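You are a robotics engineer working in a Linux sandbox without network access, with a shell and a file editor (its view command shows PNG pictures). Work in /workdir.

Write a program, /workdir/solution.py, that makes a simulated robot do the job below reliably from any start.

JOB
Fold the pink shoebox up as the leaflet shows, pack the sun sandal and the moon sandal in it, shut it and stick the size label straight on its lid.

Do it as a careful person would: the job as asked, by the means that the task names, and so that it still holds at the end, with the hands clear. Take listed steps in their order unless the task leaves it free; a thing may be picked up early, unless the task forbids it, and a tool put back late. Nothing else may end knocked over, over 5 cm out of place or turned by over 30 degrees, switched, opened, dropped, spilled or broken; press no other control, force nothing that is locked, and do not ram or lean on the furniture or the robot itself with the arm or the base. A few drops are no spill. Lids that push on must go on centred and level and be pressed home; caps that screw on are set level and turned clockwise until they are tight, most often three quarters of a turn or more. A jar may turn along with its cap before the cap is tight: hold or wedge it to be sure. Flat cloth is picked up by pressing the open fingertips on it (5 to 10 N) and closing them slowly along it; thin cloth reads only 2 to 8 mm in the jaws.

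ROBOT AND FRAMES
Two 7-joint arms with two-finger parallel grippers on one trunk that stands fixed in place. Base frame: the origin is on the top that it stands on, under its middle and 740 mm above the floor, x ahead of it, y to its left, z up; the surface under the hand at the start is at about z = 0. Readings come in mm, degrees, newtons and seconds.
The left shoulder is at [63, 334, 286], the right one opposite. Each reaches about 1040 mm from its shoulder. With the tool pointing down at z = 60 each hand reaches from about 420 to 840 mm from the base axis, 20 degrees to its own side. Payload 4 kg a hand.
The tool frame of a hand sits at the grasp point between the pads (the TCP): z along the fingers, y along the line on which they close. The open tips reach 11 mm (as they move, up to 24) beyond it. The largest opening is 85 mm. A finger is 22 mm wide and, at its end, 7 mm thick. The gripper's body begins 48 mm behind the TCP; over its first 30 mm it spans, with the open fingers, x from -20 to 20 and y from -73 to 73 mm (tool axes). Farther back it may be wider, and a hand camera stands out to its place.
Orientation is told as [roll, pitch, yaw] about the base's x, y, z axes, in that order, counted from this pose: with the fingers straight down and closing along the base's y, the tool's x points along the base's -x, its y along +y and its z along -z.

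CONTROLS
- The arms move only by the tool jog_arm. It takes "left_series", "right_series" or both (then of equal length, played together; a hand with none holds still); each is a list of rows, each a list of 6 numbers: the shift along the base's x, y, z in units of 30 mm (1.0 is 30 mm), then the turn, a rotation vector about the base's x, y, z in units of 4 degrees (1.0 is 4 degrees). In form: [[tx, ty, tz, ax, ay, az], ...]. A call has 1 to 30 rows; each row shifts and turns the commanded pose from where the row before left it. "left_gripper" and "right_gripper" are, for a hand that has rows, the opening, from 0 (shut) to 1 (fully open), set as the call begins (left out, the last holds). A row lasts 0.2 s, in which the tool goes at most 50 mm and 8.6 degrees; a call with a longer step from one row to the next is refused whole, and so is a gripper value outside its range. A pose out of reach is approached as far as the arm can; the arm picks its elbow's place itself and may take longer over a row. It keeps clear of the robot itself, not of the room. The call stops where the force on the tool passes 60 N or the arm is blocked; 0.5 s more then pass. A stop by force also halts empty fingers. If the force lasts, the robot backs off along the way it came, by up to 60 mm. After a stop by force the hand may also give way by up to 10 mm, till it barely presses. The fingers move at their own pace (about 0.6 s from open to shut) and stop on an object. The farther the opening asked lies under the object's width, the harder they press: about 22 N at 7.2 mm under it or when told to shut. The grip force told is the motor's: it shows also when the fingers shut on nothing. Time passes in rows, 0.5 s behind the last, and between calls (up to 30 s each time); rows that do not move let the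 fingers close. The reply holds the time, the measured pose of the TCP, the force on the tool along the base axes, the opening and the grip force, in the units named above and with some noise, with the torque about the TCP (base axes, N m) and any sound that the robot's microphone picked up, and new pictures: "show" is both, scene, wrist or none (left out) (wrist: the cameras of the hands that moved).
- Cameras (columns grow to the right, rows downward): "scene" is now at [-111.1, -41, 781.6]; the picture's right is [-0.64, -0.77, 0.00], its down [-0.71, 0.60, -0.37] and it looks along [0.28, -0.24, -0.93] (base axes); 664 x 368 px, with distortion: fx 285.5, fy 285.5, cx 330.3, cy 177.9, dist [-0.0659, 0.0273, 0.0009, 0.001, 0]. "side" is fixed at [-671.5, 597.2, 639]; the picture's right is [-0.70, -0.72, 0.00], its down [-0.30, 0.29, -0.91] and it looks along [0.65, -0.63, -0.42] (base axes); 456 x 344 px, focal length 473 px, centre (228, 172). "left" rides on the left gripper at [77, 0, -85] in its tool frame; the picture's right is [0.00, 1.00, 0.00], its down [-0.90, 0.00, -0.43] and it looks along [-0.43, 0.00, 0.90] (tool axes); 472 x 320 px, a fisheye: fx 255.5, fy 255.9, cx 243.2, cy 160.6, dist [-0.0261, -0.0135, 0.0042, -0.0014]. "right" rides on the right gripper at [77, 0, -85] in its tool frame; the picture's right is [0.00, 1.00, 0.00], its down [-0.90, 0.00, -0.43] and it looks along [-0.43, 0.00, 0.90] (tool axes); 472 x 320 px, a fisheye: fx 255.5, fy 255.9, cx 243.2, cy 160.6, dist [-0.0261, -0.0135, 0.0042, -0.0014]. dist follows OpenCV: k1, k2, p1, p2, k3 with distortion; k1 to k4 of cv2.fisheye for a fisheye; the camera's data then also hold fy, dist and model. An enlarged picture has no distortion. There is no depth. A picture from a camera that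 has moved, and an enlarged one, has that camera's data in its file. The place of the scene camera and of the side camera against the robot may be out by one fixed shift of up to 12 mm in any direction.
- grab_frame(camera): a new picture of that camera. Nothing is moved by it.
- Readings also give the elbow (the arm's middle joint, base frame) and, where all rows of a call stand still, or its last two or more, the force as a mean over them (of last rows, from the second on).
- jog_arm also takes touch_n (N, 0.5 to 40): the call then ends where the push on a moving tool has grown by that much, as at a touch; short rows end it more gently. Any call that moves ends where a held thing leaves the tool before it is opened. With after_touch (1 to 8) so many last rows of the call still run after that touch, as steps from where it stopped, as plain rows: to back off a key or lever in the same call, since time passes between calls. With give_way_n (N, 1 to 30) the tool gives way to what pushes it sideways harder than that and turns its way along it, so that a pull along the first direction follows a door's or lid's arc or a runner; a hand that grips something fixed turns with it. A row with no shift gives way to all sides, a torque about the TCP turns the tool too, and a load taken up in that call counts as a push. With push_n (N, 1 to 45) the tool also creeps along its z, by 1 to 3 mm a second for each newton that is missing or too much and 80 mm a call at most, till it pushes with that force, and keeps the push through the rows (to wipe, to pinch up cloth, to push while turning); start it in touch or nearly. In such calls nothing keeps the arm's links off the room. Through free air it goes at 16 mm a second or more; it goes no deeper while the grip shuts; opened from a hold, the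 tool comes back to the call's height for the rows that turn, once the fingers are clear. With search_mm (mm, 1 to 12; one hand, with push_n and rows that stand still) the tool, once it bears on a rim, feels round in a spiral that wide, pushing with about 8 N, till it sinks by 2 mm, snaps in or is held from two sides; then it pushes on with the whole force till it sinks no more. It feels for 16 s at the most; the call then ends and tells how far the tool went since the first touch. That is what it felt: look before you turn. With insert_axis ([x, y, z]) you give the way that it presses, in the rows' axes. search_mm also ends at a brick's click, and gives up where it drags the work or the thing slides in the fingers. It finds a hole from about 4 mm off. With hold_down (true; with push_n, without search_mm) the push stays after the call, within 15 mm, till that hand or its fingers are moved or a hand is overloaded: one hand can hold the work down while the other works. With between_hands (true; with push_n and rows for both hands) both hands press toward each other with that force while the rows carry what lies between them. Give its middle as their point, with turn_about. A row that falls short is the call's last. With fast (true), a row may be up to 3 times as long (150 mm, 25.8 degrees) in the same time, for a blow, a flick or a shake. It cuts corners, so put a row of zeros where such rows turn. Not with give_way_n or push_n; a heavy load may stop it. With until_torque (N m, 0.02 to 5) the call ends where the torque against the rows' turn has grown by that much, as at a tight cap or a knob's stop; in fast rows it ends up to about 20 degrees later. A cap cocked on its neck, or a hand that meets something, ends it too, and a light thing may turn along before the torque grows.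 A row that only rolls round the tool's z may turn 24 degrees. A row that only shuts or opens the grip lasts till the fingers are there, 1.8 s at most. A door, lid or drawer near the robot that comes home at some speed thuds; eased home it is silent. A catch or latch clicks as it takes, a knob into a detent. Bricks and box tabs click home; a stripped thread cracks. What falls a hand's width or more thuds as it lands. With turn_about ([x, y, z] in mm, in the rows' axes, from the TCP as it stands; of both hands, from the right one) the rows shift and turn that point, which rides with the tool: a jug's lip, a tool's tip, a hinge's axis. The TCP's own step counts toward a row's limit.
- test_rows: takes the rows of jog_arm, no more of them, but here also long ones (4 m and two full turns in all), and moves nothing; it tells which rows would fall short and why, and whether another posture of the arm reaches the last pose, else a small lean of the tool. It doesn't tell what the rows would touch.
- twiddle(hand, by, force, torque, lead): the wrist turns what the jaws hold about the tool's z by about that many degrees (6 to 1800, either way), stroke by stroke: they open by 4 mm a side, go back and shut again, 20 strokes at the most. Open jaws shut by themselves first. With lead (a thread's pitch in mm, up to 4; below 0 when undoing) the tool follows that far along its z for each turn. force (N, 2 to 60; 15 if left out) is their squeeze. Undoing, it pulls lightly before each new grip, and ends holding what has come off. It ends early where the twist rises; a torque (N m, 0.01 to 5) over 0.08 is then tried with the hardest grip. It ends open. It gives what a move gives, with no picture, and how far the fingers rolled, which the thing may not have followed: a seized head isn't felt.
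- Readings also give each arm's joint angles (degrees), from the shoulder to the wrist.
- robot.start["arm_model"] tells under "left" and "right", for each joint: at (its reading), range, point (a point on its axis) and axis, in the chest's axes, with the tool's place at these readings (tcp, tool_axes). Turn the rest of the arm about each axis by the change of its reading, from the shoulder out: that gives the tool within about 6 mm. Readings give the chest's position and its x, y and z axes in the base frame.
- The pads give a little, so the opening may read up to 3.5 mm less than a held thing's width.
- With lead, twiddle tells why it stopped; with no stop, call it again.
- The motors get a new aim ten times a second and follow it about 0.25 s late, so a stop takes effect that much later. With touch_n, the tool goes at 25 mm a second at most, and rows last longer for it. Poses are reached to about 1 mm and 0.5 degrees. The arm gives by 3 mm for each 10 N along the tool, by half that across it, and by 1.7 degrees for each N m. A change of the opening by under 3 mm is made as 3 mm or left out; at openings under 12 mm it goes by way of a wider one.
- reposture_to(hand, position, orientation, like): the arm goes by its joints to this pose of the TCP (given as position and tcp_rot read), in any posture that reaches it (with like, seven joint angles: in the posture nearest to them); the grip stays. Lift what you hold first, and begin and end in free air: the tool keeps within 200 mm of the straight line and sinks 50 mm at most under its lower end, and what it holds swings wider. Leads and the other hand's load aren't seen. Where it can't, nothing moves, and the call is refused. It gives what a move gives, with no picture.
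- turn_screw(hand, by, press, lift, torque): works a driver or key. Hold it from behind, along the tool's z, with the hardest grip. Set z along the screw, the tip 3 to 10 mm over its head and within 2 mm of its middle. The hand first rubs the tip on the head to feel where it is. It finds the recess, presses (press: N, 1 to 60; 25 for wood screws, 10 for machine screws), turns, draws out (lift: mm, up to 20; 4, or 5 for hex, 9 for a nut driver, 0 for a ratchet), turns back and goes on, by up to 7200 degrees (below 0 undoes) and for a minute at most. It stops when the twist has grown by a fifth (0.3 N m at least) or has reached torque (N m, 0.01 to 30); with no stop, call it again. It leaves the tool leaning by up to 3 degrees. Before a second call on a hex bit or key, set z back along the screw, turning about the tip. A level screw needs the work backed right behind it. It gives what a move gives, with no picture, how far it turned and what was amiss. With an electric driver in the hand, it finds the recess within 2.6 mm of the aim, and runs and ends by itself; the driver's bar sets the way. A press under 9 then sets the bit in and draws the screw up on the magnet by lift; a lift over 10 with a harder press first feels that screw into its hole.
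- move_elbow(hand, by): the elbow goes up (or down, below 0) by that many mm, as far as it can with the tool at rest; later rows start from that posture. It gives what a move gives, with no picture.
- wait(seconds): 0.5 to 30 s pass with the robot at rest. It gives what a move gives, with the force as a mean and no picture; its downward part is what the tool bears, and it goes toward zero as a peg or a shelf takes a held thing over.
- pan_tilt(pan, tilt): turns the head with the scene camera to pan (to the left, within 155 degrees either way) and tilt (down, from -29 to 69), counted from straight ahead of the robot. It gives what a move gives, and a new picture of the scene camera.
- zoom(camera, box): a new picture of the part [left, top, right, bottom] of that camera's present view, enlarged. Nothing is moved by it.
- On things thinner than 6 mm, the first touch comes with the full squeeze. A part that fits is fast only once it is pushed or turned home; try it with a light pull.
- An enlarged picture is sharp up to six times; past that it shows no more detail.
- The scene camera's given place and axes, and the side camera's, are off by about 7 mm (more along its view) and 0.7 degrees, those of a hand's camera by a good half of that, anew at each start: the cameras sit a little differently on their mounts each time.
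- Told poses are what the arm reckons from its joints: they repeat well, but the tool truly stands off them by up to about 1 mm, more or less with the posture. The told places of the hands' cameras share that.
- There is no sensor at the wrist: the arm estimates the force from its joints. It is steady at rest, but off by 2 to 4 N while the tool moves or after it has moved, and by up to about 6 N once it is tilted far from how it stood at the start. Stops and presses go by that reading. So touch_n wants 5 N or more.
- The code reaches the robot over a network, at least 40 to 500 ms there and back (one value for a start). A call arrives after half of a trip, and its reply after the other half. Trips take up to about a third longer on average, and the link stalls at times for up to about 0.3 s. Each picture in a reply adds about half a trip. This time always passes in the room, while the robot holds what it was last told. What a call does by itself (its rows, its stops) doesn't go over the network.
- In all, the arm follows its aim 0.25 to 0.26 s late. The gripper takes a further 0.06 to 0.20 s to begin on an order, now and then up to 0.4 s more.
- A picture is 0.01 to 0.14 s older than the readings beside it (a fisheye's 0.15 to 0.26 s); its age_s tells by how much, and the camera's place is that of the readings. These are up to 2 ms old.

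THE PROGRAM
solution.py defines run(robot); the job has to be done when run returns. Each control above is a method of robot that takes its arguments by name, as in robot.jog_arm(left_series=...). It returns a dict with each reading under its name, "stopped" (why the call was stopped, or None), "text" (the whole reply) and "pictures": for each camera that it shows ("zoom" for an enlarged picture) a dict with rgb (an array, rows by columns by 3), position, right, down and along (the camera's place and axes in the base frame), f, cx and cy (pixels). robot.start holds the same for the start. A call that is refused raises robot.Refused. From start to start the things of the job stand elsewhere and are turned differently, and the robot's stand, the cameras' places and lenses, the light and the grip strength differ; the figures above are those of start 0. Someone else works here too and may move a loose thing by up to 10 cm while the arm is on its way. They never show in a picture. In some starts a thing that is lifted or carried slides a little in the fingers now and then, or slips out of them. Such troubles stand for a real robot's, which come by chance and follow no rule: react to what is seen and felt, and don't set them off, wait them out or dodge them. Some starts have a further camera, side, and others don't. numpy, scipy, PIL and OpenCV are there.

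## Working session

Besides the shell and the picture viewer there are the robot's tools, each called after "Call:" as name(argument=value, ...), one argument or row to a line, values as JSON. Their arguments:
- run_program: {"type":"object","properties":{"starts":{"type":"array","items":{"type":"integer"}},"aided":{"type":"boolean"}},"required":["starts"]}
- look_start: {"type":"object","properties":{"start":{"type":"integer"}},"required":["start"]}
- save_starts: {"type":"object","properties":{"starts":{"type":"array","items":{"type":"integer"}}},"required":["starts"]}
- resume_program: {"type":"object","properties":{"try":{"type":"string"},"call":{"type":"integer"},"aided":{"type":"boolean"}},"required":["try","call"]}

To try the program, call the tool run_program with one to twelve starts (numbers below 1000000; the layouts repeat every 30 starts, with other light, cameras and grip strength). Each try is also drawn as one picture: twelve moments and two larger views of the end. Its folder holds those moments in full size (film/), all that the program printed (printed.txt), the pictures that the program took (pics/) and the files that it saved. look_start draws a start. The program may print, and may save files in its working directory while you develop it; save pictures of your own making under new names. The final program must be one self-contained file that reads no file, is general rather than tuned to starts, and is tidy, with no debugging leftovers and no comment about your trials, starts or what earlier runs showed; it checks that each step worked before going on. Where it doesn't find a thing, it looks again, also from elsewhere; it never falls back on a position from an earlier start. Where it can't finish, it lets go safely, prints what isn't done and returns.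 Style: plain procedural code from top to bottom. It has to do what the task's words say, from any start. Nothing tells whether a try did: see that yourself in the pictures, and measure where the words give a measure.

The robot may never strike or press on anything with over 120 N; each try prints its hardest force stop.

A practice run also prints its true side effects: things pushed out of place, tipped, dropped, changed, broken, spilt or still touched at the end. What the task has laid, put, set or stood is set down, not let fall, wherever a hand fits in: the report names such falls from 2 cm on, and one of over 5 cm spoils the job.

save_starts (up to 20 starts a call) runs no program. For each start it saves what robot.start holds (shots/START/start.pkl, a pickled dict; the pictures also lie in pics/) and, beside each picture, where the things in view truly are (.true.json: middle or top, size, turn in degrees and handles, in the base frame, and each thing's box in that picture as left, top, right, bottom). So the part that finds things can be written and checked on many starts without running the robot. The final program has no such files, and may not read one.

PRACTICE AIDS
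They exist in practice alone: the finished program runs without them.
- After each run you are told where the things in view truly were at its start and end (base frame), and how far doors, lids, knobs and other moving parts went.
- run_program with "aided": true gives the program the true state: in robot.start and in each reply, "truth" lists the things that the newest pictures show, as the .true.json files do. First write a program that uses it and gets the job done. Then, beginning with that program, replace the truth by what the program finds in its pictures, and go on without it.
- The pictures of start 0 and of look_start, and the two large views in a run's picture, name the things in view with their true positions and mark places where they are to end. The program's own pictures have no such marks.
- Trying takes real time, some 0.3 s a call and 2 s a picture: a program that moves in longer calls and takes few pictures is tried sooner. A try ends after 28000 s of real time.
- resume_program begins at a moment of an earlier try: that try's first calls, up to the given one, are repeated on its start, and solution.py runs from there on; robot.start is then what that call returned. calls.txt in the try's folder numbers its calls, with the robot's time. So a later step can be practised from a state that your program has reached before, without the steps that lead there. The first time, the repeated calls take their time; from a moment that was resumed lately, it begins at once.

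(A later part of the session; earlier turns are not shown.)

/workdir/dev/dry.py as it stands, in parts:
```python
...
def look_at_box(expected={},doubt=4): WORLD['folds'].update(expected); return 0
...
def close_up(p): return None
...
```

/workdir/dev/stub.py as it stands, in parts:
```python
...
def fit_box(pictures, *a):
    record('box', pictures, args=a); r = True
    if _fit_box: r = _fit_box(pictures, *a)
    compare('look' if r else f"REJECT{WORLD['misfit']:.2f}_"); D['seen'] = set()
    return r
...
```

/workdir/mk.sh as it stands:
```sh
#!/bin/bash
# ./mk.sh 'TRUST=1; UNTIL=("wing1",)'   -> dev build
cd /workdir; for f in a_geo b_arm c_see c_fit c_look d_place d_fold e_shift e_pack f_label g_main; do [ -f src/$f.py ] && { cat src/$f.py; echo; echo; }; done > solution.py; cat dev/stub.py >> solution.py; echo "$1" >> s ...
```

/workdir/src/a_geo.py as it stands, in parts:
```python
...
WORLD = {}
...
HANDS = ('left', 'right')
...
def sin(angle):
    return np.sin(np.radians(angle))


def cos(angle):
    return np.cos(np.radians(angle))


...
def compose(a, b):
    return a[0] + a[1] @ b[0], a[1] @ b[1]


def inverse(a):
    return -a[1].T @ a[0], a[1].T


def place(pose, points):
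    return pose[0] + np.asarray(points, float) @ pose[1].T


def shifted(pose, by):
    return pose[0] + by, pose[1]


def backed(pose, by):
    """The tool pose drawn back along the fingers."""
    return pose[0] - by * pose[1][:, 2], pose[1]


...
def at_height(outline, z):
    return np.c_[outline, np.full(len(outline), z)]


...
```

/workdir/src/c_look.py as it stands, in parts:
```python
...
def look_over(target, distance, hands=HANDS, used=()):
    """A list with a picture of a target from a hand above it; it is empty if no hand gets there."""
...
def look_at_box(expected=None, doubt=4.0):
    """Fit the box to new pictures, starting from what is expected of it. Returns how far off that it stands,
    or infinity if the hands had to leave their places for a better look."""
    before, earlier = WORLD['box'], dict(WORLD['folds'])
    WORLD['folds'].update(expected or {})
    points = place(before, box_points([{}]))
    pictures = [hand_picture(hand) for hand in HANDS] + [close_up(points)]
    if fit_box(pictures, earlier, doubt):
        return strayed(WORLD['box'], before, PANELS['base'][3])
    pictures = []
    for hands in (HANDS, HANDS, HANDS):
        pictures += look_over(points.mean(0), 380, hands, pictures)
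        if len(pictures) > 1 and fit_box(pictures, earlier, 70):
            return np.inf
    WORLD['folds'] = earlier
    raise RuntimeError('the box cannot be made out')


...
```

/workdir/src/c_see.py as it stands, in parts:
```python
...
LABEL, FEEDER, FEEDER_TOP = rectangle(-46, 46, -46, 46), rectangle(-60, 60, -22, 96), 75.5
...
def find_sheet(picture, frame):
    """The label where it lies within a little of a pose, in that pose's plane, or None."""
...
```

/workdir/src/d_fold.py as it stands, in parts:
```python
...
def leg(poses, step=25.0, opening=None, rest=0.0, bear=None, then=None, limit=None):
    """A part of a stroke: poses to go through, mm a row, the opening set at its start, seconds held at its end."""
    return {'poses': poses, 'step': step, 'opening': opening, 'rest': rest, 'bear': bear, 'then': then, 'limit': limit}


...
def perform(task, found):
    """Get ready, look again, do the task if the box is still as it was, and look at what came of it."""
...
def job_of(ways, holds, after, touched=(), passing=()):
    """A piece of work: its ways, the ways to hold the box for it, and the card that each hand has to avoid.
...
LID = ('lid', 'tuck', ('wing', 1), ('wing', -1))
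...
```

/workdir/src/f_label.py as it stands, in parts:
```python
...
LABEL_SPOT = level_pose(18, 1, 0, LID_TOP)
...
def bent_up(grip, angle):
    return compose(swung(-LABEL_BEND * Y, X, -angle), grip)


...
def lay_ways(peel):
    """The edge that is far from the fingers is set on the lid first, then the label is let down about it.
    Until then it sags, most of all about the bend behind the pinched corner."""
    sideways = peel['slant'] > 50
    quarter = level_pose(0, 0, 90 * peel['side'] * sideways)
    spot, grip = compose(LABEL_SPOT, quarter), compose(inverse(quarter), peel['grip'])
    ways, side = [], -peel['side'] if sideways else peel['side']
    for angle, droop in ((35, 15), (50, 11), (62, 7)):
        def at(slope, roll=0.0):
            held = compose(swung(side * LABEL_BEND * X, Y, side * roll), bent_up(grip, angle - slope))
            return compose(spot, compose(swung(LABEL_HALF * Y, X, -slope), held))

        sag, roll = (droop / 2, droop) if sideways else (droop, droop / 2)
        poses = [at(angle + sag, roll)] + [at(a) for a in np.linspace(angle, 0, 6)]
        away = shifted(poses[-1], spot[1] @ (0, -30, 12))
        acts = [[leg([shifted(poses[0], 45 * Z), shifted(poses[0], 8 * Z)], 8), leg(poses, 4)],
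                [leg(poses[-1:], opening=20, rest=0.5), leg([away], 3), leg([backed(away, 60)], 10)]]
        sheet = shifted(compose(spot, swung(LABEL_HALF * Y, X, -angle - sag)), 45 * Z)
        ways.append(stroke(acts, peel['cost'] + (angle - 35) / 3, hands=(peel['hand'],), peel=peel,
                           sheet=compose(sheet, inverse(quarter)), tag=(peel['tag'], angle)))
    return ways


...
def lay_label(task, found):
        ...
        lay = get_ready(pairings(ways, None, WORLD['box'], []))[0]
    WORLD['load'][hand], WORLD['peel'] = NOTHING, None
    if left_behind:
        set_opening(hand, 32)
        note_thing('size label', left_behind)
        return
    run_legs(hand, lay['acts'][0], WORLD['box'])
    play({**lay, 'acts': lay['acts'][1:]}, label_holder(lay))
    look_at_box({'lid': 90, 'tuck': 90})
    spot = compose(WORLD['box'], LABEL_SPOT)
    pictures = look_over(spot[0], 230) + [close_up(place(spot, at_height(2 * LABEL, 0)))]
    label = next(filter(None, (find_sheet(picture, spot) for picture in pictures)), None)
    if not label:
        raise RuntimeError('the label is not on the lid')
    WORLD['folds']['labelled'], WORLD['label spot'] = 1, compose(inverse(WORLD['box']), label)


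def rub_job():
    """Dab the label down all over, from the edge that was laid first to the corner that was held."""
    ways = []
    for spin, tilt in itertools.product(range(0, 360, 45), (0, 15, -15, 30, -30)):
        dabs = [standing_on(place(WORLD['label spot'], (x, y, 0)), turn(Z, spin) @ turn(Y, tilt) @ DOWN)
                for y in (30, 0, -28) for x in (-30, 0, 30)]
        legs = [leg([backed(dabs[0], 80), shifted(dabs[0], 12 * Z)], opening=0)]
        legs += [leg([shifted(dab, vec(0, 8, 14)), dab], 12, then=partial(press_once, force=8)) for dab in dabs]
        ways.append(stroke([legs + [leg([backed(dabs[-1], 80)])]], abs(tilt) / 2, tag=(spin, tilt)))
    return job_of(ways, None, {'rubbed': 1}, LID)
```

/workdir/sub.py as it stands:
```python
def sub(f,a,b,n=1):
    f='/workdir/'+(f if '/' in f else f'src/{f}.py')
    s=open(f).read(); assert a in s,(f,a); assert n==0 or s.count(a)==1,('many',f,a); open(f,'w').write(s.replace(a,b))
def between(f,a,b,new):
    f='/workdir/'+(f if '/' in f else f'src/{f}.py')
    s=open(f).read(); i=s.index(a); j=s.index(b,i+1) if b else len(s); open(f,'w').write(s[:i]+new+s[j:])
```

```bash
cd /workdir && cat src/e_pack.py src/d_place.py
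```

```text
# ---------------------------------------------------------------- the sandals

SANDAL_BALLS = np.array([(x, 0, 14, 25) for x in (-42, -14, 14, 42)], float)


def packed(name):
    u, v, _ = place(inverse(WORLD['box']), WORLD['things'][name][0])
    return WORLD['folds']['outer', -1] > 80 and abs(u) < 95 and abs(v) < 70


def take_ways():
    """Ways to take a sandal across its waist, in its own frame."""
    ways = []
    for spin, lean in itertools.product((0, 180), (0, 15, -15, 30, -30, 45, -45)):
        grip = tip_at(vec(0, 0, 9 + 8 * sin(abs(lean))), turn(Y, lean) @ turn(Z, spin) @ DOWN, 43)
        ways.append(way([backed(grip, 90), grip, shifted(grip, 70 * Z)], 62, abs(lean) / 3, grip=grip, tag=(spin, lean)))
    return ways


def takes_of(name, card):
    """The best option for each grip in which a hand can take a sandal from where it lies."""
    return [{**take, 'hands': (hand,), 'cost': found['cost']} for hand, take in itertools.product(HANDS, take_ways())
            for found in without([name], options, hand, [take], WORLD['things'][name], card)[:1]]


def put_ways(takes, spots, height):
    """Ways to set a sandal down at one of some spots, each a pose and a cost."""
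    return [way([shifted(pose, height * spot[1][:, 2]), pose], 52, cost + take['cost'], take['hands'],
                take=take, spot=spot, tag=take['tag'])
            for take in takes for spot, cost in spots for pose in [compose(spot, take['grip'])]]


def set_down(hand, puts, in_box):
    """Set the held sandal down in one of some ways. Returns where, or None if it was lost on the way."""
    put = line_up(puts) if in_box else get_ready(pairings(puts))[0]
    frame = WORLD['box'] if in_box else ORIGIN
    above, below = (compose(frame, pose) for pose in put['poses'])
    if reading(hand, 'opening') < 32:
        return None
    move(hand, [above, blend(above, below, 0.35)], 15)
    move(hand, [below], 5, touch_n=12)
    if tool_pose(hand)[0][2] > below[0][2] + 28 and reading(hand, 'opening') > 32:
        move(hand, [above], 15)
        raise RuntimeError('something is in the way of the sandal')
    WORLD['load'][hand] = NOTHING
    set_opening(hand, float(reading(hand, 'opening')) + 9)
    move(hand, [above], 10)
    return compose(frame, put['spot'])


def carry(name, found, in_box):
    """Take a sandal and set it down in one of some ways, or else where it was. Returns whether it got there."""
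    take, start = found[0][1]['take'], WORLD['things'][name]
    hand = get_ready(without([name], pairings, [take], None, start))[0]['hand']
    set_opening(hand, 85)
    if not glance(name, hand) or strayed(WORLD['things'][name], start, SANDAL) > 20:
        return False
    start = WORLD['things'][name]
    above, grip, lifted = (compose(start, pose) for pose in take['poses'])
    if not (move(hand, [above, backed(grip, 35)], 15, 62) or move(hand, [grip], 5, touch_n=15)):
        set_opening(hand, 28)
        pause(0.5)
    if not 34 < reading(hand, 'opening') < 52:
        move(hand, [WORLD['aim'][hand]] * 4 + [above], 15, 62)
        return False
    del WORLD['solids'][name]
    WORLD['load'][hand] = np.c_[place(inverse(take['grip']), SANDAL_BALLS[:, :3]), SANDAL_BALLS[:, 3]]
    move(hand, [lifted], 15)
    try:
        spot = set_down(hand, [put for _, put, _ in found if put['take'] is take], in_box)
    except RuntimeError:
        spot = None
        set_down(hand, put_ways([take], [(start, 0)], 70), False)
    WORLD['load'][hand] = NOTHING
    note_thing(name, spot or start)
    return bool(spot)


def lay_aside(name, busy):
    """Carry a sandal to a free spot on the table, away from some balls."""
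    points, uprights = at_height(SANDAL, 20), [take for take in take_ways() if take['cost'] == 0]
    for _ in range(4):
        takes, spots = takes_of(name, box_solids()), table_spots(6000)
        gaps = gap_between((spread_over(spots, SANDAL_BALLS[::3, :3]), 25), busy)
        room = room_at(spots, points)
        spots, gaps, room = (values[(gaps > 15) & (room > 20)] for values in (spots, gaps, room))
        costs = rough_costs({'ways': takes, 'holds': None}, spots) + np.maximum(0, 110 - gaps) / 4 + np.maximum(0, 50 - room)
        for hand in HANDS:
            costs += np.minimum(12, rough_costs({'ways': [{**w, 'hands': (hand,)} for w in uprights], 'holds': None}, spots))
        costs += apart(spots * (1, 1, 0), np.array([WORLD['box'][0], WORLD['things'][name][0]])).sum(1) / 25
        _, found = best_of(spots, costs, lambda spot: pairings(put_ways(takes, [(level_pose(*spot, 1), 0)], 70)), 2)
        if not found:
            return
        carry(name, found, False)
        seek(name)
        if gap_between((place(WORLD['things'][name], SANDAL_BALLS[::3, :3]), 25), busy) > 5:
            return


def pack_job(name):
    """The first sandal is set down in the middle, the second on its inner edge in the lane that is left."""
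    bed = (vec(0, 0, 5), np.eye(3)) if name == SANDALS[0] else (vec(0, -23, 11), turn(X, -16))
    beds = [(compose(bed, level_pose(0, 0, yaw)), 0) for yaw in (0, 180)]
    takes = takes_of(name, box_solids())
    uprights = [take for take in takes or takes_of(name, []) if take['grip'][1][2, 2] < -0.9]
    return {**job_of(put_ways(uprights, beds, 130), None, {name: 1}, set(PANELS) - set(LID)), 'do': pack, 'barred': not takes}


def pack(task, found):
    """Carry a sandal into the box, or first to where a hand can take it from straight above."""
    name = task[1]
    if not found:
        lay_aside(name, (place(WORLD['box'], box_points([{}])) * (1, 1, 0), 30))
    elif not carry(name, found, True):
        seek(name)
    WORLD['folds'][name] = packed(name)


def nudge_job():
    """The fingers spread between the front wall and the first sandal, which moves it over to the back wall."""
    ways = []
    for spin, tilt in itertools.product((0, 180), (0, 12, -12, 24, -24)):
        shut = tip_at(vec(0, -43, 14 + 11 * sin(abs(tilt))), turn(X, -17) @ turn(Y, tilt) @ turn(Z, spin) @ DOWN)
        legs = [leg([backed(shut, 110), backed(shut, 40)], 15, opening=0), leg([shut], 5, limit=15)]
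        legs += [leg([shut], opening=opening) for opening in (20, 34, 45, 20)] + [leg([backed(shut, 110)])]
        ways.append(stroke([legs], abs(tilt) / 3, tag=(spin, tilt)))
    return {**job_of(ways, None, {'nudged': 1}, set(PANELS) - set(LID)), 'do': nudge}


def nudge(task, found):
    perform(task, found)
    glance(SANDALS[0], found[0][1]['hand'])
# ---------------------------------------------------------------- where to work

TOOL_LINE, TOOL_RADII = vec(12, -65, -140, -220, -HAND), vec(12, 32, 45, 42, 58, 48, 68)


def thinned(points, step):
    """The indices of points that are kept when only one is left in each cube of this size."""
    return np.sort(np.unique(np.round(points / step), axis=0, return_index=True)[1])


def box_points(changes):
    """Points along the card's edges, in the box's frame, for each of some changes to its folds."""
    points = np.vstack([place(pose, at_height(along_edges(PANELS[name][3], 3), 0)) for folds in changes
                        for name, pose in panel_poses({**WORLD['folds'], **folds}).items()])
    points = points[np.argsort(-np.linalg.norm(points - points.mean(0), axis=1))]
    return points[thinned(points, 55)]


def spread_over(spots, points):
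    """Points of the box's frame for each of many spots (x, y, yaw) of the box."""
    turned = points.reshape(-1, 3) @ about_z(-np.radians(spots[:, 2]))
    return (turned + (spots * (1, 1, 0))[:, None]).reshape((len(spots),) + points.shape)


def spaces_at(spots, points):
    """The room that each point of the card has at each spot; what lies flat may reach under the robot's feet."""
    world, high = spread_over(spots, points), points[:, 2] > 6
    space = free_space(world, [])
    space[:, ~high] = np.minimum(space[:, ~high], 45 - distance_to(WORLD['table'], world[:, ~high]))
    space[:, high] = np.minimum(space[:, high], beside_posts(world[:, high]))
    return space


def room_at(spots, points):
    """The least room that the card has at each spot."""
    room = -distance_to(WORLD['table'], spread_over(spots, at_height(PANELS['base'][3], 0))).max(1)
    for some in np.array_split(points, 6):
        alive = room > -30
        room[alive] = np.minimum(room[alive], spaces_at(spots[alive], some).min(1))
    return room


def crowding(spots, points):
    """How much of the card comes how close to other things at each spot; one point that touches counts 1."""
    return np.sum(np.maximum(0, 1 - spaces_at(spots, points) / 32) ** 2, 1)


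def beside_posts(points):
    """How far points are from the robot's three posts."""
    return np.min([beside_post(hand, points) for hand in HANDS] + [distance_to(solid, points) for solid in MAST], 0)


def roomy(ways, card):
    """Those of some ways on the box in which the hand keeps off the card, each the dearer the closer it comes."""
    kept = []
    for w in ways:
        balls = hand_balls(w['opening'])[FINGER_BALLS * w['touch']:]
        positions, axes = evenly(w['poses'], min(30, 2 * len(w['poses'])))
        centres = place(WORLD['box'], positions[:, None] + balls[:, :3] @ np.swapaxes(axes, 1, 2))
        room = off_card((centres, balls[:, 3]), card, w['touch']).min()
        kept += [{**w, 'cost': w['cost'] + max(0, 35 - room) / 2}] * bool(room > 8)
    return kept


def rough_reach(hand, ways, spots, count):
    """A quick guess at each way's cost at each spot, with the balls of the arm halfway through it."""
    ways = [w for w in ways if hand in w['hands']]
    if not ways:
        return np.zeros(0, int), np.zeros(0), np.zeros((0, count, len(TOOL_RADII), 3))
    tracks = [evenly(w['poses'], count) for w in ways]
    lines = np.array([positions[:, None] + TOOL_LINE[:, None] * axes[:, None, :, 2] for positions, axes in tracks])
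    kept = thinned(lines[:, :, ::4].reshape(len(ways), -1), 30)
    lines = spread_over(spots, lines[kept])
    span = np.linalg.norm(lines[..., -1, :] - SHOULDER[hand], axis=-1)
    spot, index = np.nonzero(np.all((span > 255) & (span < 728), -1))
    lines, span = lines[spot, index], span[spot, index][..., None]
    out = (lines[..., -1, :] - SHOULDER[hand]) / span
    ahead = (span ** 2 + UPPER_ARM ** 2 - FOREARM ** 2) / (2 * span)
    rise = np.sqrt((UPPER_ARM ** 2 - ahead ** 2) / (1.0001 - out[..., 2:] ** 2))
    elbow = SHOULDER[hand] + ahead * out + rise * (Z - out[..., 2:] * out)
    forearm, tool = lines[..., -1, :] - elbow, lines[..., 0, :] - lines[..., -1, :]
    bend = np.degrees(np.arccos(np.clip(np.sum(forearm * tool, -1) / FOREARM / np.ptp(TOOL_LINE), -1, 1))).max(1)
    centres = np.concatenate([lines, np.stack([elbow + forearm / 2, elbow], -2)], -2)
    room = (np.minimum(free_space(centres), beside_posts(centres)) - TOOL_RADII).min((1, 2))
    costs = (np.array([w['cost'] for w in ways])[kept][index] + np.maximum(0, 45 - room) + np.maximum(0, bend - 103)
             + np.maximum(0, span.max((1, 2)) - 700) / 2 + np.maximum(0, 290 - span.min((1, 2))) / 3)
    good = (room > 10) & (bend < 116)
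    return spot[good], costs[good], centres[good]


def rough_costs(job, spots):
    """A quick guess at how awkward a job is at each spot."""
    costs = np.full(len(spots), np.inf)
    for hand in HANDS:
        spot, cost, centres = rough_reach(hand, job['ways'], spots, 8)
        if job['holds']:
            other_spot, other_cost, others = rough_reach(OTHER[hand], job['holds'], spots, 3)
            first, last = np.searchsorted(other_spot, spot), np.searchsorted(other_spot, spot, 'right')
            work = np.repeat(np.arange(len(spot)), last - first)
            held = np.arange(len(work)) - np.cumsum(last - first)[work] + last[work]
            a, b = np.float32(centres[:, 1::2].reshape(len(spot), 28, 3))[work], np.float32(others[:, 1])[held]
            squares = np.sum(a ** 2, -1)[:, :, None] + np.sum(b ** 2, -1)[:, None] - 2 * a @ np.swapaxes(b, 1, 2)
            gap = ((np.sqrt(np.abs(squares)) - TOOL_RADII).min(2) - np.tile(TOOL_RADII, 4)).min(1)
            spot, cost = spot[work], cost[work] + other_cost[held] + np.where(gap > 15, np.maximum(0, 60 - gap), np.inf)
        np.minimum.at(costs, spot, cost)
    return costs


SPOT_STEP, SPOT_SCALE = vec(20, 20, 10), vec(1, 1, 5)
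LATTICE = np.stack(np.mgrid[-28:29, -28:29, -18:19], -1).reshape(-1, 3)


def box_spot():
    return vec(*WORLD['box'][0][:2], yaw_of(WORLD['box']))


def without(names, action, *arguments):
    """Work something out as if some things were not on the table."""
    solids = WORLD['solids']
    WORLD['solids'] = {name: solid for name, solid in solids.items() if name not in names}
    try:
        return action(*arguments)
    finally:
        WORLD['solids'] = solids


def travels():
    """The spots that the box can slide to, the length of the way to each, and the spot before it on that way."""
    spots = box_spot() + LATTICE * SPOT_STEP
    room = room_at(spots, box_points([{}]))
    kept = room > min(0, room[len(room) // 2] - 12)
    a, b = KDTree(LATTICE[kept]).query_pairs(1.8, output_type='ndarray').T
    spots, room = spots[kept], room[kept]
    lengths = np.linalg.norm((spots[a] - spots[b]) * SPOT_SCALE, axis=1) * (1 + np.maximum(0, 40 - room[a] - room[b]) / 10)
    graph = sparse.csr_matrix((lengths, (a, b)), (len(spots),) * 2)
    return spots, *sparse.csgraph.dijkstra(graph, False, kept[:len(kept) // 2].sum(), True)


def path_to(goal):
    """Spots, from the present one on, between which the box can slide straight."""
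    spots, far, before = travels()
    chain = [np.argmin(np.linalg.norm(wrap_spots(spots - goal) * SPOT_SCALE, axis=1) + 0.1 * far)]
    while before[chain[0]] >= 0:
        chain.insert(0, before[chain[0]])
    chain, points = list(spots[chain]), box_points([{}])
    chain.append(chain[-1] + wrap_spots(goal - chain[-1]))
    path = [chain.pop(0)]
    while chain:
        needs = np.minimum.accumulate(np.minimum(room_at(np.array(path[-1:] + chain), points), 18))[1:] - 4
        rooms = [room_at(np.linspace(path[-1], spot, 12), points).min() for spot in chain]
        last = np.max(np.nonzero(rooms >= needs)[0], initial=0)
        path, chain = path + [chain[last]], chain[last + 1:]


def wrap_spots(spots):
    return np.concatenate([spots[..., :2], wrap(spots[..., 2:])], -1)


def along_path(path, share, count):
    """Spots at even steps along the first share of a path."""
    marks = np.r_[0, np.cumsum(np.linalg.norm(np.diff(path, axis=0) * SPOT_SCALE, axis=1))]
    return np.stack([np.interp(np.linspace(0, share * marks[-1], count), marks, column) for column in path.T], -1)


def pairings_at(spot, jobs):
    """The pairings for the first of some jobs if the box stood at a spot; none unless the others can be done there too."""
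    box, folds = WORLD['box'], WORLD['folds']
    for job in jobs[::-1]:
        WORLD.update(box=level_pose(*spot), folds=job['folds'])
        job = job_for(job['task'])
        found = [] if job['barred'] else pairings(job['ways'], job['holds'], WORLD['box'], job['card'], job['swept'])
        if not found:
            break
    WORLD.update(box=box, folds=folds)
    return found


def apart(spots, others):
    """How far each of some spots is from each of some others."""
    return np.linalg.norm(wrap_spots(spots[..., None, :] - others) * SPOT_SCALE, axis=-1)


def table_spots(count):
    """Spots drawn by chance from the part of the table that the arms reach."""
    spots = WORLD['random'].uniform((-700, -900, -180), (900, 900, 180), (count, 3))
    return spots[distance_to(WORLD['table'], spots * (1, 1, 0)) < -60]


def spot_costs(job, spots):
    room = without(SANDALS, room_at, spots, job['spread'])
    costs = np.where(room > 5, np.maximum(0, 25 - room) / 2 + WORLD['fuss'] * (room_at(spots, job['spread']) < 5), np.inf)
    costs[room > 5] += without(SANDALS, rough_costs, job, spots[room > 5])
    return costs


def best_of(spots, costs, check, wanted):
    """The index of the best spot that passes a full check, and the pairings that the check gave."""
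    costs, plans = costs.copy(), []
    for _ in range(25):
        if len(plans) == wanted or not np.isfinite(costs).any():
            break
        best = np.argmin(costs)
        found = check(spots[best])
        plans += [(costs[best] + pairing[0] / 2, best, found) for pairing in found[:1]]
        costs += (2 if found else 8) * (apart(spots[best], spots) < 70)
        costs[best] = np.inf
    return min(plans, key=lambda plan: plan[0])[1:] if plans else (None, [])


def at_one_spot(jobs):
    """The first job, with those after it if the box can hardly be moved between them."""
    return jobs[:4] if len(jobs) > 1 and jobs[0]['folds']['lid'] < 5 < jobs[1]['folds']['lid'] else jobs[:1]


def plan_spots(jobs):
    """A spot for each of the coming jobs, with few moves between them, and the pairing for the first."""
    near, far, _ = without(SANDALS, travels)
    stages, later, later_costs, toll = [], np.zeros((0, 3)), np.zeros(0), 0
    for job in jobs[::-1]:
        fresh = WORLD['random'].permutation(near[np.isfinite(far)]) if job is jobs[0] else table_spots(120000)
        fresh = fresh[without(SANDALS, room_at, fresh, job['spread']) > 5]
        fresh = fresh[np.argsort(apart(box_spot(), fresh) * WORLD['random'].uniform(0.2, 1, len(fresh)))[:400]]
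        spots = np.vstack([box_spot(), fresh, later[:250]])
        costs, nexts = spot_costs(job, spots), None
        if len(later):
            lengths = apart(spots, later)
            onward = later_costs + lengths / 40 + toll * (lengths > 0)
            costs, nexts = costs + onward.min(1), onward.argmin(1)
        toll = 12 if job['folds']['lid'] < 5 else 80
        if job is jobs[0]:
            lengths = far[KDTree(near * SPOT_SCALE).query((box_spot() + wrap_spots(spots - box_spot())) * SPOT_SCALE)[1]]
            costs += lengths / 40 + toll * (apart(box_spot(), spots) > 0)
        order = np.argsort(costs)[:np.isfinite(costs).sum()]
        later, later_costs = spots[order], costs[order]
        stages = [(later, nexts[order])] + stages if nexts is not None else [(later, order)]
    for together in (at_one_spot(jobs), jobs[:1]):
        index, found = best_of(later, later_costs, lambda spot: without(SANDALS, pairings_at, spot, together), 3)
        if found:
            break
    else:
        raise RuntimeError('there is no place on the table where the hands can do it')
    plan = []
    for spots, nexts in stages:
        plan, index = plan + [spots[index]], nexts[index]
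    return plan, found[0]
```

```bash
cd /workdir && cat src/e_shift.py; grep -n "def fit_box" -A60 src/c_fit.py; ./lg.py 075_start36 | tail -22
```

```text
# ---------------------------------------------------------------- moving the box about

PUSH_RADIUS, DRAG_RADIUS, DRAG_FORCE = 80.0, 200.0, 12.0


def handles():
    """Pinches on standing card by which the box can be slid, each with a cost."""
    folds, spots = WORLD['folds'], []
    if folds['front'] > 65 and folds['lid'] < 40:
        spots = [('front', (u, -104), -Y) for u in (35, -35)]
        spots += [(('outer', side), (side * 134, -30), side * X) for side in (1, -1) if folds['outer', side] > 80]
    elif folds['back'] < 10 and folds['tuck'] > 55:
        spots = [('tuck', (u, TUCK_END - 28), Y) for u in (0, 40, -40)]
    return [(pinch_on(name, {}, spot, out, spin, lean), abs(lean) / 3 + abs(spot[0]) / 10)
            for (name, spot, out), spin, lean in itertools.product(spots, (1, -1), (0, 15, -15, 30, -30, 42, -42))]


def beside_lid(grip):
    """Whether the hand keeps off a raised lid on its way into a pinch."""
    balls = hand_balls(40)[FINGER_BALLS:]
    centres = np.array([place(compose(WORLD['box'], backed(grip, by)), balls[:, :3]) for by in (0, 35, 70)])
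    return WORLD['folds']['lid'] < 5 or all((distance_to(solid, centres) - balls[:, 3]).min() > 0
                                            for solid in box_solids(but=set(PANELS) - set(LID)))


def slide_box(path):
    """Take the box by standing card and slide it along a path, or part of it. Returns whether a hand could."""
    for share in (1, 0.6, 0.3):
        spots, ways = along_path(path, share, 16), []
        for number, (grip, cost) in enumerate(handles()):
            poses = [compose(level_pose(*spot), grip) for spot in spots]
            if beside_lid(grip):
                ways.append(way([backed(poses[0], 70)] + poses + [backed(poses[-1], 70)], 40, cost, number=number, tag=share))
        found = pairings(ways, card=[])
        if found:
            work, _ = get_ready(found)
            if look_at_box() < 15 and len(handles()) > work['number']:
                spots += np.linspace(wrap_spots(box_spot() - spots[0]), 0, len(spots))
                poses = [compose(inverse(WORLD['box']), compose(level_pose(*spot), handles()[work['number']][0])) for spot in spots]
                if not run_legs(work['hand'], [leg([backed(poses[0], 70), poses[0]], opening=40), leg(poses[:1], opening=0),
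                                               leg(poses, 15), leg(poses[-1:], opening=40), leg([backed(poses[-1], 70)])], WORLD['box']):
                    draw_back(work['hand'])
                WORLD['box'] = level_pose(*spots[-1])
                look_at_box(doubt=10)
            return True
    return False


def dragged(pad, shifts, middle, radius):
    """The spots that the box goes through when a finger takes a pad of its card along by each of some shifts.
    The wider the radius at which the table's friction acts, the less it turns."""
    tracks = [np.tile(box_spot(), (len(shifts), 1))]
    for _ in range(6):
        axes = about_z(np.radians(tracks[-1][:, 2]))
        arms = axes @ (pad - middle) * (1, 1, 0)
        twists = np.cross(arms, shifts / 6)[:, 2] / (radius ** 2 + np.sum(arms ** 2, 1))
        tracks.append(tracks[-1] + shifts / 6 + (axes - about_z(twists) @ axes) @ pad + np.degrees(twists)[:, None] * Z)
    return np.stack(tracks, 1)


def good_shifts(goal, trials, radius):
    """Of some shifts for each of some pads, those that bring the box nearer to a spot: pad, shift and end, the best first."""
    points, found = box_points([{}]), []
    middle = points.mean(0) * (1, 1, 0)

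    def errors(spots):
        return np.hypot(np.linalg.norm(spread_over(spots, middle) - place(level_pose(*goal), middle), axis=1),
                        7 * wrap(spots[:, 2] - goal[2]))

    usual = crowding(np.array([box_spot(), goal]), points).max()
    for pad, shifts in trials:
        tracks = dragged(pad, shifts, middle, radius)
        crowds = crowding(tracks[:, 1:].reshape(-1, 3), points).reshape(len(shifts), -1)
        left = (errors(tracks[:, -1]) / errors(tracks[:, 0])
                + np.maximum(0, crowds.max(1) - usual) / 3 + crowds[:, -1] / (20 + 20 * usual))
        for best in {np.argmin(left), np.argmin(left + np.linalg.norm(shifts, axis=1) // 120)}:
            found.append((left[best], pad, shifts[best], tracks[best, -1]))
    return [shift[1:] for shift in sorted(found, key=lambda shift: shift[0]) if shift[0] < 0.96]


def push_box(goal):
    """Push on a wall of the finished tray so that it slides and turns toward a spot. Returns whether a hand could."""
    pads = [(vec(u, end * (WALL_V + 1), 30), -end * Y) for u in (-65, 0, 65) for end in (1, -1)]
    pads += [(vec(side * (SIDE_U + 1), v, 30), -side * X) for v in (-40, 0, 40) for side in (1, -1)]
    trials = [(pad, np.array([length * WORLD['box'][1] @ turn(Z, slant) @ inward
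                              for slant in range(-24, 25, 8) for length in range(10, 120, 10)])) for pad, inward in pads]
    for pad, shift, end in good_shifts(goal, trials, PUSH_RADIUS):
        ways, ahead = [], unit(shift)
        for spin, tilt, lean in itertools.product((1, -1), (10, 25), (0, 15, -15)):
            first = edge_at(place(WORLD['box'], pad), pusher(ahead, spin, tilt, lean), ahead)
            before, last, after = (shifted(first, by) for by in (-20 * ahead, shift, shift - 20 * ahead))
            ways.append(stroke([[leg([backed(before, 80), before], opening=0), leg([last], 8), leg([after, backed(after, 80)])]],
                               abs(lean) / 3, tag=(pad, spin, tilt, lean)))
        found = pairings(ways)
        if found:
            work, _ = get_ready(found)
            if look_at_box() < 15 and run_legs(work['hand'], work['acts'][0], ORIGIN):
                WORLD['box'] = level_pose(*end)
                look_at_box(doubt=30)
            return True
    return False


def drag_box(goal):
    """Press shut fingers on flat card and draw it over the table toward a spot. Returns whether a hand could."""
    poses, random, trials = panel_poses(WORLD['folds']), WORLD['random'], []
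    flats = [prism(ORIGIN, PANELS[name][3], -99, 99) for name in PANELS if np.abs(poses[name][0]).max() < 12]
    pads = vec(*itertools.product((-195, -125, -55, 0, 55, 125, 195), (-95, -25, 25, 95, 170, 215, 280), [CARD]))
    for pad in pads[np.min([distance_to(flat, pads) for flat in flats], 0) < -20]:
        wanted = place(level_pose(*goal), pad) - place(WORLD['box'], pad)
        shifts = random.uniform(0.2, 1.4, (150, 1)) * wanted + random.normal(0, apart(goal, box_spot()) / 3, (150, 3)) * (1, 1, 0)
        trials.append((pad, shifts / np.maximum(1, np.linalg.norm(shifts, axis=1) / random.uniform(120, 300, 150))[:, None]))
    for pad, shift, end in good_shifts(goal, trials, DRAG_RADIUS):
        ways = []
        for spin, tilt, lean in itertools.product((1, -1), (-15, 0, -30, 15), (0, 15, -15, 30, -30)):
            first = standing_on(place(WORLD['box'], pad), pusher(unit(shift), spin, tilt, lean))
            poses = [backed(first, 80), first, shifted(first, shift), backed(shifted(first, shift + 20 * Z), 90)]
            ways.append(way(poses, 0, abs(tilt + 12) / 3 + abs(lean) / 3, touch=False, tag=(pad, spin, tilt, lean)))
        found = pairings(ways)
        if found:
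            work, _ = get_ready(found)
            hand, poses = work['hand'], work['poses']
            if look_at_box() < 15:
                move(hand, [shifted(poses[1], 2 * Z)], opening=0)
                press_down(hand, DRAG_FORCE)
                move(hand, [shifted(WORLD['aim'][hand], shift)], 10, push_n=DRAG_FORCE, insert_axis=[0, 0, -1])
                share = (tool_pose(hand)[0] - poses[1][0]) @ shift / (shift @ shift)
                WORLD['aim'][hand] = tool_pose(hand)
                let_up(hand, 30)
                move(hand, [backed(tool_pose(hand), 90)])
                WORLD['box'] = blend(WORLD['box'], level_pose(*end), share)
                look_at_box(doubt=10 + np.linalg.norm(shift) / 6)
            return True
    return False


def clear_sandals(path, plan, jobs, pairing):
    """Lay aside the sandals that are in the way of the box or of the hands."""
    spreads = [(along_path(path, 1, 20), box_points([{}]))] + [(spot[None], job['spread']) for spot, job in zip(plan, jobs)]
    swept = np.vstack([spread_over(spots, share * points).reshape(-1, 3) for spots, points in spreads for share in (1, 0.6)])
    centres = np.vstack([swept] + [w['balls'][0].reshape(-1, 3) for w in pairing[1:]])
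    radii = np.concatenate([0 * swept[:, 0]] + [np.resize(w['balls'][1], w['balls'][0].size // 3) for w in pairing[1:]])
    low = centres[:, 2] - radii < np.where(radii > 0, 60, 200)
    for name in SANDALS:
        if name in WORLD['solids'] and (distance_to(WORLD['solids'][name], centres) - radii).min() < (12 if WORLD['fuss'] else 40):
            lay_aside(name, (centres[low] * (1, 1, 0), radii[low]))
    WORLD['fuss'] = 30


def settle_box(task, jobs):
    """See to it that the box stands where a task can be done. Returns the pairings for it there."""
    goal = WORLD['plan'].get(task)
    goal = goal if goal is not None and apart(goal, box_spot()) < 40 else None
    for attempt in range(12):
        here = box_spot()
        off = np.inf if goal is None else apart(goal, here)
        if off < 40 + 6 * attempt or (attempt == 0 and WORLD['plan'] and spot_costs(jobs[0], here[None]) < 10):
            together = at_one_spot(jobs) if attempt < 3 else jobs[:1]
            found = pairings_at(here, together) if room_at(here[None], jobs[0]['spread']) > 0 else []
            if found and (attempt or found[0][0] < 65):
                return found
        if goal is None or attempt == 0 or off < 8:
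            plan, pairing = plan_spots(jobs[:8] if WORLD['plan'] else jobs)
            goal, WORLD['plan'] = plan[0], {job['task']: spot for job, spot in zip(jobs, plan)}
            clear_sandals(without(SANDALS, path_to, goal), plan, jobs, pairing)
        if apart(goal, box_spot()) >= 8:
            path = without(SANDALS, path_to, goal)
            if not (slide_box(path) or (push_box if WORLD['folds']['outer', -1] > 80 else drag_box)(path[1])):
                goal = None
    raise RuntimeError('the box does not come to a place where the hands can work on it')
169:def fit_box(pictures, earlier, doubt):
170-    """Fit the box to pictures; its folds may be as expected or as they were earlier. Returns whether it fits."""
171-    pictures = [picture for picture in pictures if np.sum(picture['card'] > 0) > 500]
172-    views = [sampled(picture) for picture in pictures]
173-    pink, guess = sum(np.sum(view[2] > 0) for view in views), present_state(WORLD['folds'])
174-    worked = np.abs(guess - present_state(earlier))[3:SHAPE] > 0
175-    loose = np.where(worked, 20, np.where(CARRIES[1:] @ worked, 10, np.where(np.abs(guess[3:SHAPE]) > 10, 2.5, 0.7)))
176-    loose[[FOLDS.index(name) for side in (1, -1) if earlier['outer', side] > 80 for name in squared_by(side)]] = 0.01
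177-    for doubt, loose in ((doubt, loose), (max(doubt, 50), np.maximum(loose, 4 * np.minimum(loose, 3)))):
178-        spread, fits = np.r_[doubt, doubt, doubt / 3, loose], []
179-        starts = [climb(start, spread, views) for start in [guess, present_state(earlier)][:1 + worked.any()]]
180-        for state in starts + [guess] * any(np.any(start != guess) for start in starts[:1]):
181-            wide = np.r_[np.maximum(spread, np.abs(state - guess)[:SHAPE]), np.repeat((1, 0.1, 0.1, 0.02, 0.1, 0.02), 3)]
182-            state, doubts = polish(state, guess, WORLD['doubts'] + np.diag(wide ** 2), pictures, (12, 12, 8, 5, 3, 3))
183-            fits.append((misfit(state, [sampled(picture) for picture in pictures]), state, doubts))
184-        (wrong, _), state, doubts = min(fits, key=lambda fit: sum(fit[0]) + oddness(fit[1] - guess, spread))
185-        WORLD['misfit'] = wrong / max(pink, 1)
186-        confirmed = np.abs(state - guess)[:3].max() < 3 and np.abs(state - guess)[:SHAPE].max() < 8
187-        if pink > 300 and WORLD['misfit'] < (0.2 if confirmed else 0.07):
188-            WORLD['sd'] = np.sqrt(np.diag(doubts))
189-            WORLD.update(box=level_pose(*state[:3]), doubts=doubts, mounts=dict(zip(CAMERAS, state[SHAPE:].reshape(3, 6))))
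190-            WORLD['folds'].update(zip(FOLDS, state[3:SHAPE]))
191-            for side in (1, -1):
192-                if WORLD['folds']['outer', side] > 80:
193-                    WORLD['folds'].update(dict.fromkeys(squared_by(side), 90))
194-            doubts[:SHAPE] = doubts[:, :SHAPE] = 0
195-            return True
196-    return False
197-
198-
199-def fit_blank(pictures):
200-    WORLD['doubts'] = np.diag(np.r_[np.zeros(SHAPE), np.repeat((8, 0.7, 3, 0.4, 3, 0.4), 3)] ** 2)
201-    return fit_box(pictures, WORLD['folds'], 20)
075_start36 
label#560 F[456,-333,-67] si[530,-490]<l104/10> si[532,-492]
label#572 F[456,-333,-67] <l109/34 r-14/116> front=90 back=90 lid=91 tuck=88 o+=90 r+=93 i+=86 w+=96 fe-=90 o-=90 r-=90 i-=89 w-=97 L72err[-2.0,7.6,4.1] <l105/38 r-16/105> L73err[-2.1,7.8,4.2] |sheet74 ([-1.,-1.,-0.]),-2.5) (true,[ 0.7,-3.1,-8.4]),-67.0,43,-62)<l104/38 r2/140> |x laid l e[0,0,1] F[-2,-2,0] o0.4 [-1,1,0] 91.5 [21.3 -0.2 77. ] [66.0,88.0] |x steep l e[0,1,0] F[-2,-1,1] o0.4 [-1,1,-2] 91.4 [28.5 -1.7 82. ] [66.0,98.0] |x open l e[0,0,-1] F[-1,-2,-2] o8.0 [-1,1,-2] 91.4 [26.7 -0.8 81. ] [66.0,96.0] |x 3 l e[0,0,0] F[-1,-2,-2] o8.0 [-1,1,-2] 91.4 [26.7 -0.8 81. ] [66.0,95.0] |x 6 l e[0,0,1] F[-2,-2,1] o8.0 [-1,1,-2] 91.4 [27.6 -1.3 81. ] [66.0,96.0] |x 8 l e[-1,0,2] F[-2,-2,3] o8
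```

```bash
cd /workdir && cat > /tmp/e.py <<'EOF'
exec(open('sub.py').read())
sub('f_label', '''    Until then it sags, most of all about the bend behind the pinched corner."""''',
 '''    Until then it sags, most of all about the bend behind the pinched corner.
    The lower finger gets off the glue by standing that corner up and sliding down along it."""''')
sub('f_label', '''        away = shifted(poses[-1], spot[1] @ (0, -30, 12))
        acts = [[leg([shifted(poses[0], 45 * Z), shifted(poses[0], 8 * Z)], 8), leg(poses, 4)],
                [leg(poses[-1:], opening=20, rest=0.5), leg([away], 3), leg([backed(away, 60)], 10)]]
''', '''        steep = [compose(spot, bent_up(grip, a)) for a in np.linspace(angle, 66, 4)[1:]]
        down, away = spot[1] @ (0, cos(66), -sin(66)), shifted(steep[-1], spot[1] @ (0, -32, 24))
        acts = [[leg([shifted(poses[0], 45 * Z), shifted(poses[0], 8 * Z)], 8), leg(poses, 4)],
                [leg(steep, 4), leg(steep[-1:], opening=8), leg([shifted(steep[-1], 8 * down)], 1.5, rest=0.5),
                 leg([shifted(steep[-1], 4 * down)], 5, opening=26), leg([away], 4), leg([backed(away, 50)], 10)]]
''')
sub('f_label', '''    look_at_box({'lid': 90, 'tuck': 90})
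    spot =''', '''    look_at_box({'lid': 90, 'tuck': 90}, 10)
    spot =''')
EOF
python3 /tmp/e.py; grep -n "packed(" src/*.py; cat dry.sh; sed -n 120,168p src/c_fit.py
```

```text
src/c_look.py:56:    elif not packed(name):
src/c_look.py:175:    for name in [name for name in SANDALS if not packed(name)] + ['size label'] * (not taken):
src/e_pack.py:6:def packed(name):
src/e_pack.py:116:    WORLD['folds'][name] = packed(name)
#!/bin/bash
cd /workdir; export OPENBLAS_NUM_THREADS=1 OMP_NUM_THREADS=1
echo "$@" | xargs -n1 -P2 python3 dev/dry.py 2>&1 | cut -c1-220
    shown &= (pick(picture['sharp'], pixels) > 0.99) & ((points - eye) @ camera[:, 2] > 0.5 * far)
    points, pixels, along, across, slopes, outline = (v[shown] for v in (points, pixels, along, across, slopes, gap > 5000))
    offsets = np.arange(-reach - 3, reach + 4)
    strip = pixels[:, None, None] + offsets[:, None, None] * across[:, None, None] + vec(-2, 0, 2)[:, None] * along[:, None, None]
    rosy, shade, sharp = (pick(picture[name], strip) for name in ('rosy', 'shade', 'sharp'))
    paler = (rosy[:, :-2] - rosy[:, 2:]).mean(-1)
    strength = np.where(outline[:, None], paler, np.abs(shade[:, :-2] - shade[:, 2:]).mean(-1) / 2 + np.abs(paler) / 2)
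    strength = ndimage.gaussian_filter1d(strength, 0.7, axis=1)
    a, b, c = strength[:, :-2], strength[:, 1:-1], strength[:, 2:]
    merit = np.where((b > a) & (b >= c), np.clip(b / 0.08 - 0.25, 0, 1), 0) * (sharp.min(-1)[:, 2:-2] > 0.99)
    best = np.arange(len(b)), np.argmax(merit * (1 + 2 * b) / (1 + (offsets[2:-2] / reach) ** 2), 1)
    errors = offsets[2:-2][best[1]] + 0.5 * (c - a)[best] / np.maximum((2 * b - a - c)[best], 1e-6)
    pulls = np.einsum('ij,ijk->ik', across, slopes)
    hinges = np.array([(origins[i] + axes[i] @ PANELS[name][1], axes[i] @ PANELS[name][2]) for i, name in enumerate(FOLDS, 1)])
    moments = np.radians(np.cross(points, pulls))
    by_box = np.c_[pulls[:, :2], np.radians(np.cross(points - origins[0], pulls))[:, 2],
                   CARRIES[MARK_PANELS[shown]] * (moments @ hinges[:, 1].T + np.radians(pulls) @ np.cross(hinges[:, 0], hinges[:, 1]).T)]
    by_mount = -np.c_[pulls @ camera, np.radians(np.cross(points - eye, pulls)) @ camera]
    scatter = 0.6 + 0.5 * np.linalg.norm(pulls, axis=1)
    weights = merit[best] * np.minimum(stretch[shown], 1) * np.where(outline, 1, 0.5) / (3 * scatter) ** 2
    return errors, weights / (1 + (errors / (scatter + reach / 4)) ** 2) ** 2, by_box, by_mount


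def polish(state, guess, doubts, pictures, reaches):
    """Bring the edges of a state onto those in the pictures, near a guess. Returns the state and its covariance.
    Each picture's camera may also stand a little off by itself, as the arm's joints do not tell its place exactly."""
    count = len(state)
    state, guess = (np.r_[values, np.zeros(6 * len(pictures))] for values in (state, guess))
    firmness = np.diag(np.r_[np.zeros(count), np.tile(np.repeat((0.6, 0.1), 3), len(pictures)) ** -2.0])
    firmness[:count, :count] = np.linalg.inv(doubts)
    for reach in reaches:
        normal, pull = firmness.copy(), firmness @ (guess - state)
        for i, picture in enumerate(pictures):
            mount, own = SHAPE + 6 * CAMERAS.index(picture['camera']) + np.arange(6), count + 6 * i + np.arange(6)
            picture['pose'] = mounted(picture, state[mount] + state[own])
            errors, weights, by_box, by_mount = edge_errors(state, picture, reach)
            jacobian = np.zeros((len(errors), len(state)))
            jacobian[:, :SHAPE], jacobian[:, mount], jacobian[:, own] = by_box, by_mount, by_mount
            normal += jacobian.T * weights @ jacobian
            pull += jacobian.T @ (weights * errors)
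        state = state + np.linalg.solve(normal, pull)
        state[:count] = np.minimum(state[:count], HIGHEST)
    return state[:count], np.linalg.inv(normal)[:count, :count]


def present_state(folds):
    return np.r_[box_spot(), [folds[name] for name in FOLDS], np.ravel([WORLD['mounts'][camera] for camera in CAMERAS])]
```

```bash
cd /workdir && cat > /tmp/e.py <<'EOF'
exec(open('sub.py').read())
s=open('src/f_label.py').read()
a=s.index("    look_at_box({'lid': 90, 'tuck': 90}, 10)"); b=s.index("def rub_job")
s=s[:a]+'''    WORLD['folds']['labelled'] = 1
    look_at_box({'lid': 90, 'tuck': 90}, 10)


def label_on_lid():
    """Whether the label is seen on the lid; its place there is noted."""
    spot = compose(WORLD['box'], LABEL_SPOT)
    pictures = look_over(spot[0], 230) + [close_up(place(spot, at_height(2 * LABEL, 0)))]
    label = next(filter(None, (find_sheet(picture, spot) for picture in pictures)), None)
    if label:
        WORLD['label spot'] = compose(inverse(WORLD['box']), label)
    return bool(label)


'''+s[b:]
s=s.replace('''    return job_of(ways, None, {'rubbed': 1}, LID)''','''    return {**job_of(ways, None, {'rubbed': 1}, LID), 'do': rub}


def rub(task, found):
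    seen = label_on_lid()
    perform(task, found)
    if not (seen or label_on_lid()):
        WORLD['folds'].update(labelled=0, rubbed=0)
        raise RuntimeError('the label is not on the lid')''')
open('src/f_label.py','w').write(s)
sub('e_pack', "    return WORLD['folds']['outer', -1] > 80 and abs(u)", "    return WORLD['folds'][name] or WORLD['folds']['outer', -1] > 80 and abs(u)")
sub('c_look', '''    pictures = []
    for hands in (HANDS, HANDS, HANDS):
        pictures += look_over(points.mean(0), 380, hands, pictures)
        if len(pictures) > 1 and fit_box(pictures, earlier, 70):''', '''    pictures, otherwise = [], {**earlier, 'lid': 48, 'tuck': 54} if earlier['lid'] > 58 else earlier
    for _ in range(3):
        pictures += look_over(points.mean(0), 380, HANDS, pictures)
        if len(pictures) > 1 and fit_box(pictures, otherwise, 70):''')
EOF
python3 /tmp/e.py; sed -i 's/^def rub(task, found):/def rub(task, found):/' src/f_label.py; ./mk.sh 'TRUST=2; MOST=3; PATIENCE=600; RESUME=("070_start36/at560",)'; grep -n "def find_sheet" -A32 src/c_see.py
```

```text
273:def find_sheet(picture, frame):
274-    """The label where it lies within a little of a pose, in that pose's plane, or None."""
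275-    grid = patch(np.zeros(3), 85, 1)
276-    light, rosy = (pick(picture[name], project(picture, place(frame, grid))) for name in ('light', 'rosy'))
277-    paper = np.percentile(light[covered([LABEL], ORIGIN, grid)], 85)
278-    white = cv2.morphologyEx(np.float32((light > 0.85 * paper) & (rosy < 0.1)), cv2.MORPH_CLOSE, np.ones((17, 17)))
279-    parts = [([LABEL], 2 * white), ([1.15 * LABEL], -white)]
280-    pose, _ = best_match(grid, parts, range(-30, 31, 3))
281-    pose, area = best_match(grid, parts, yaw_of(pose) + np.arange(-2, 2.1, 0.5))
282-    ink = np.mean(light[covered([0.85 * LABEL], pose, grid)] < 0.7 * paper)
283-    return compose(frame, pose) if area > 4800 and ink > 0.08 else None
```

Call:
resume_program(
  try="070_start36",
  call=560,
  aided=true,
)

```text
start 36: the program ran to its end; ended at 1080 s after 11 calls; force stops 0; side effects: none; picture: runs/076_start36/film.png
truly, at the start (base frame, mm): pink shoebox middle [267.0, -380.0, 1.0], turned -58.0 degrees; sun sandal middle [166.0, -23.0, 14.0], turned -90.0 degrees; pink shoebox inside top [271.0, -378.0, 2.0], turned -58.0 degrees; moon sandal middle [269.0, -95.0, 14.0], turned -52.0 degrees; size label middle [531.0, -489.0, 75.0], turned -70.0 degrees; leaflet middle [573.0, -82.0, 133.0], turned -49.0 degrees; pink shoebox left lid wing middle [370.0, -190.0, 1.0], turned to 0.0 degrees (shut 90.0, open 0.0); pink shoebox left back ear middle [285.0, -235.0, 1.0], turned to 0.0 degrees (shut 90.0, open 0.0); pink shoebox right inner wall middle [372.0, -544.0, 1.0], turned to 0.0 degrees (shut 90.0, open 0.0); pink shoebox tuck flap middle [501.0, -232.0, 1.0], turned to -0.0 degrees (shut 90.0, open 0.0); pink shoebox right wall top middle [352.0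, -514.0, 1.0], turned to 0.0 degrees (shut 90.0, open 0.0); pink shoebox lid middle [425.0, -280.0, 1.0], turned to -0.0 degrees (shut 90.0, open 0.0); label feeder middle [565.0, -477.0, 38.0], turned -70.0 degrees; pink shoebox right outer wall middle [333.0, -483.0, 1.0], turned to -0.0 degrees (shut 90.0, open 0.0); pink shoebox left inner wall middle [163.0, -215.0, 1.0], turned to 0.0 degrees (shut 90.0, open 0.0); pink shoebox left wall top middle [182.0, -246.0, 1.0], turned to 0.0 degrees (shut 90.0, open 0.0)
truly, at the end (base frame, mm): size label middle [531.0, -489.0, 75.0], turned -70.0 degrees; pink shoebox right wall top middle [490.0, -413.0, 69.0], turned to 93.3 degrees (shut 90.0, open 0.0); label feeder middle [565.0, -477.0, 38.0], turned -70.0 degrees; pink shoebox right outer wall middle [491.0, -415.0, 35.0], turned to 89.6 degrees (shut 90.0, open 0.0); pink shoebox right inner wall middle [489.0, -411.0, 35.0], turned to 86.1 degrees (shut 90.0, open 0.0); pink shoebox front wall middle [401.0, -357.0, 35.0], turned to 89.6 degrees (shut 90.0, open 0.0); pink shoebox tuck flap middle [403.0, -356.0, 34.0], turned to 88.2 degrees (shut 90.0, open 0.0); pink shoebox lid middle [457.0, -334.0, 67.0], turned to 91.4 degrees (shut 90.0, open 0.0); pink shoebox back wall middle [511.0, -311.0, 35.0], turned to 90.5 degrees (shut 90.0, open 0.0); pink shoebox left lid wing middle [427.0, -263.0, 41.0], turned to 97.1 degrees (shut 90.0, open 0.0); pink shoebox left front ear middle [392.0, -267.0, 34.0], turned to 89.5 degrees (shut 90.0, open 0.0); pink shoebox left wall top middle [423.0, -254.0, 69.0], turned to 90.3 degrees (shut 90.0, open 0.0); pink shoebox left inner wall middle [424.0, -257.0, 36.0], turned to 89.1 degrees (shut 90.0,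 open 0.0); pink shoebox left outer wall middle [422.0, -252.0, 35.0], turned to 89.6 degrees (shut 90.0, open 0.0)
truly, parts that move: pink shoebox left lid wing turns from 90 (shut) to 0 (open) degrees: 0 at the start, 0 to 97.1 on the way, 97.1 at the end; pink shoebox left back ear turns from 90 (shut) to 0 (open) degrees: 0 at the start, 0 to 0 on the way, 0 at the end; pink shoebox right inner wall turns from 90 (shut) to 0 (open) degrees: 0 at the start, 0 to 86.1 on the way, 86.1 at the end; pink shoebox tuck flap turns from 90 (shut) to 0 (open) degrees: -0 at the start, -0 to 88.2 on the way, 88.2 at the end; pink shoebox right wall top turns from 90 (shut) to 0 (open) degrees: 0 at the start, 0 to 93.3 on the way, 93.3 at the end; pink shoebox lid turns from 90 (shut) to 0 (open) degrees: -0 at the start, -0 to 91.4 on the way, 91.4 at the end; pink shoebox right outer wall turns from 90 (shut) to 0 (open) degrees: -0 at the start, -0 to 89.6 on the way, 89.6 at the end; pink shoebox left inner wall turns from 90 (shut) to 0 (open) degrees: 0 at the start, 0 to 89.1 on the way, 89.1 at the end
```

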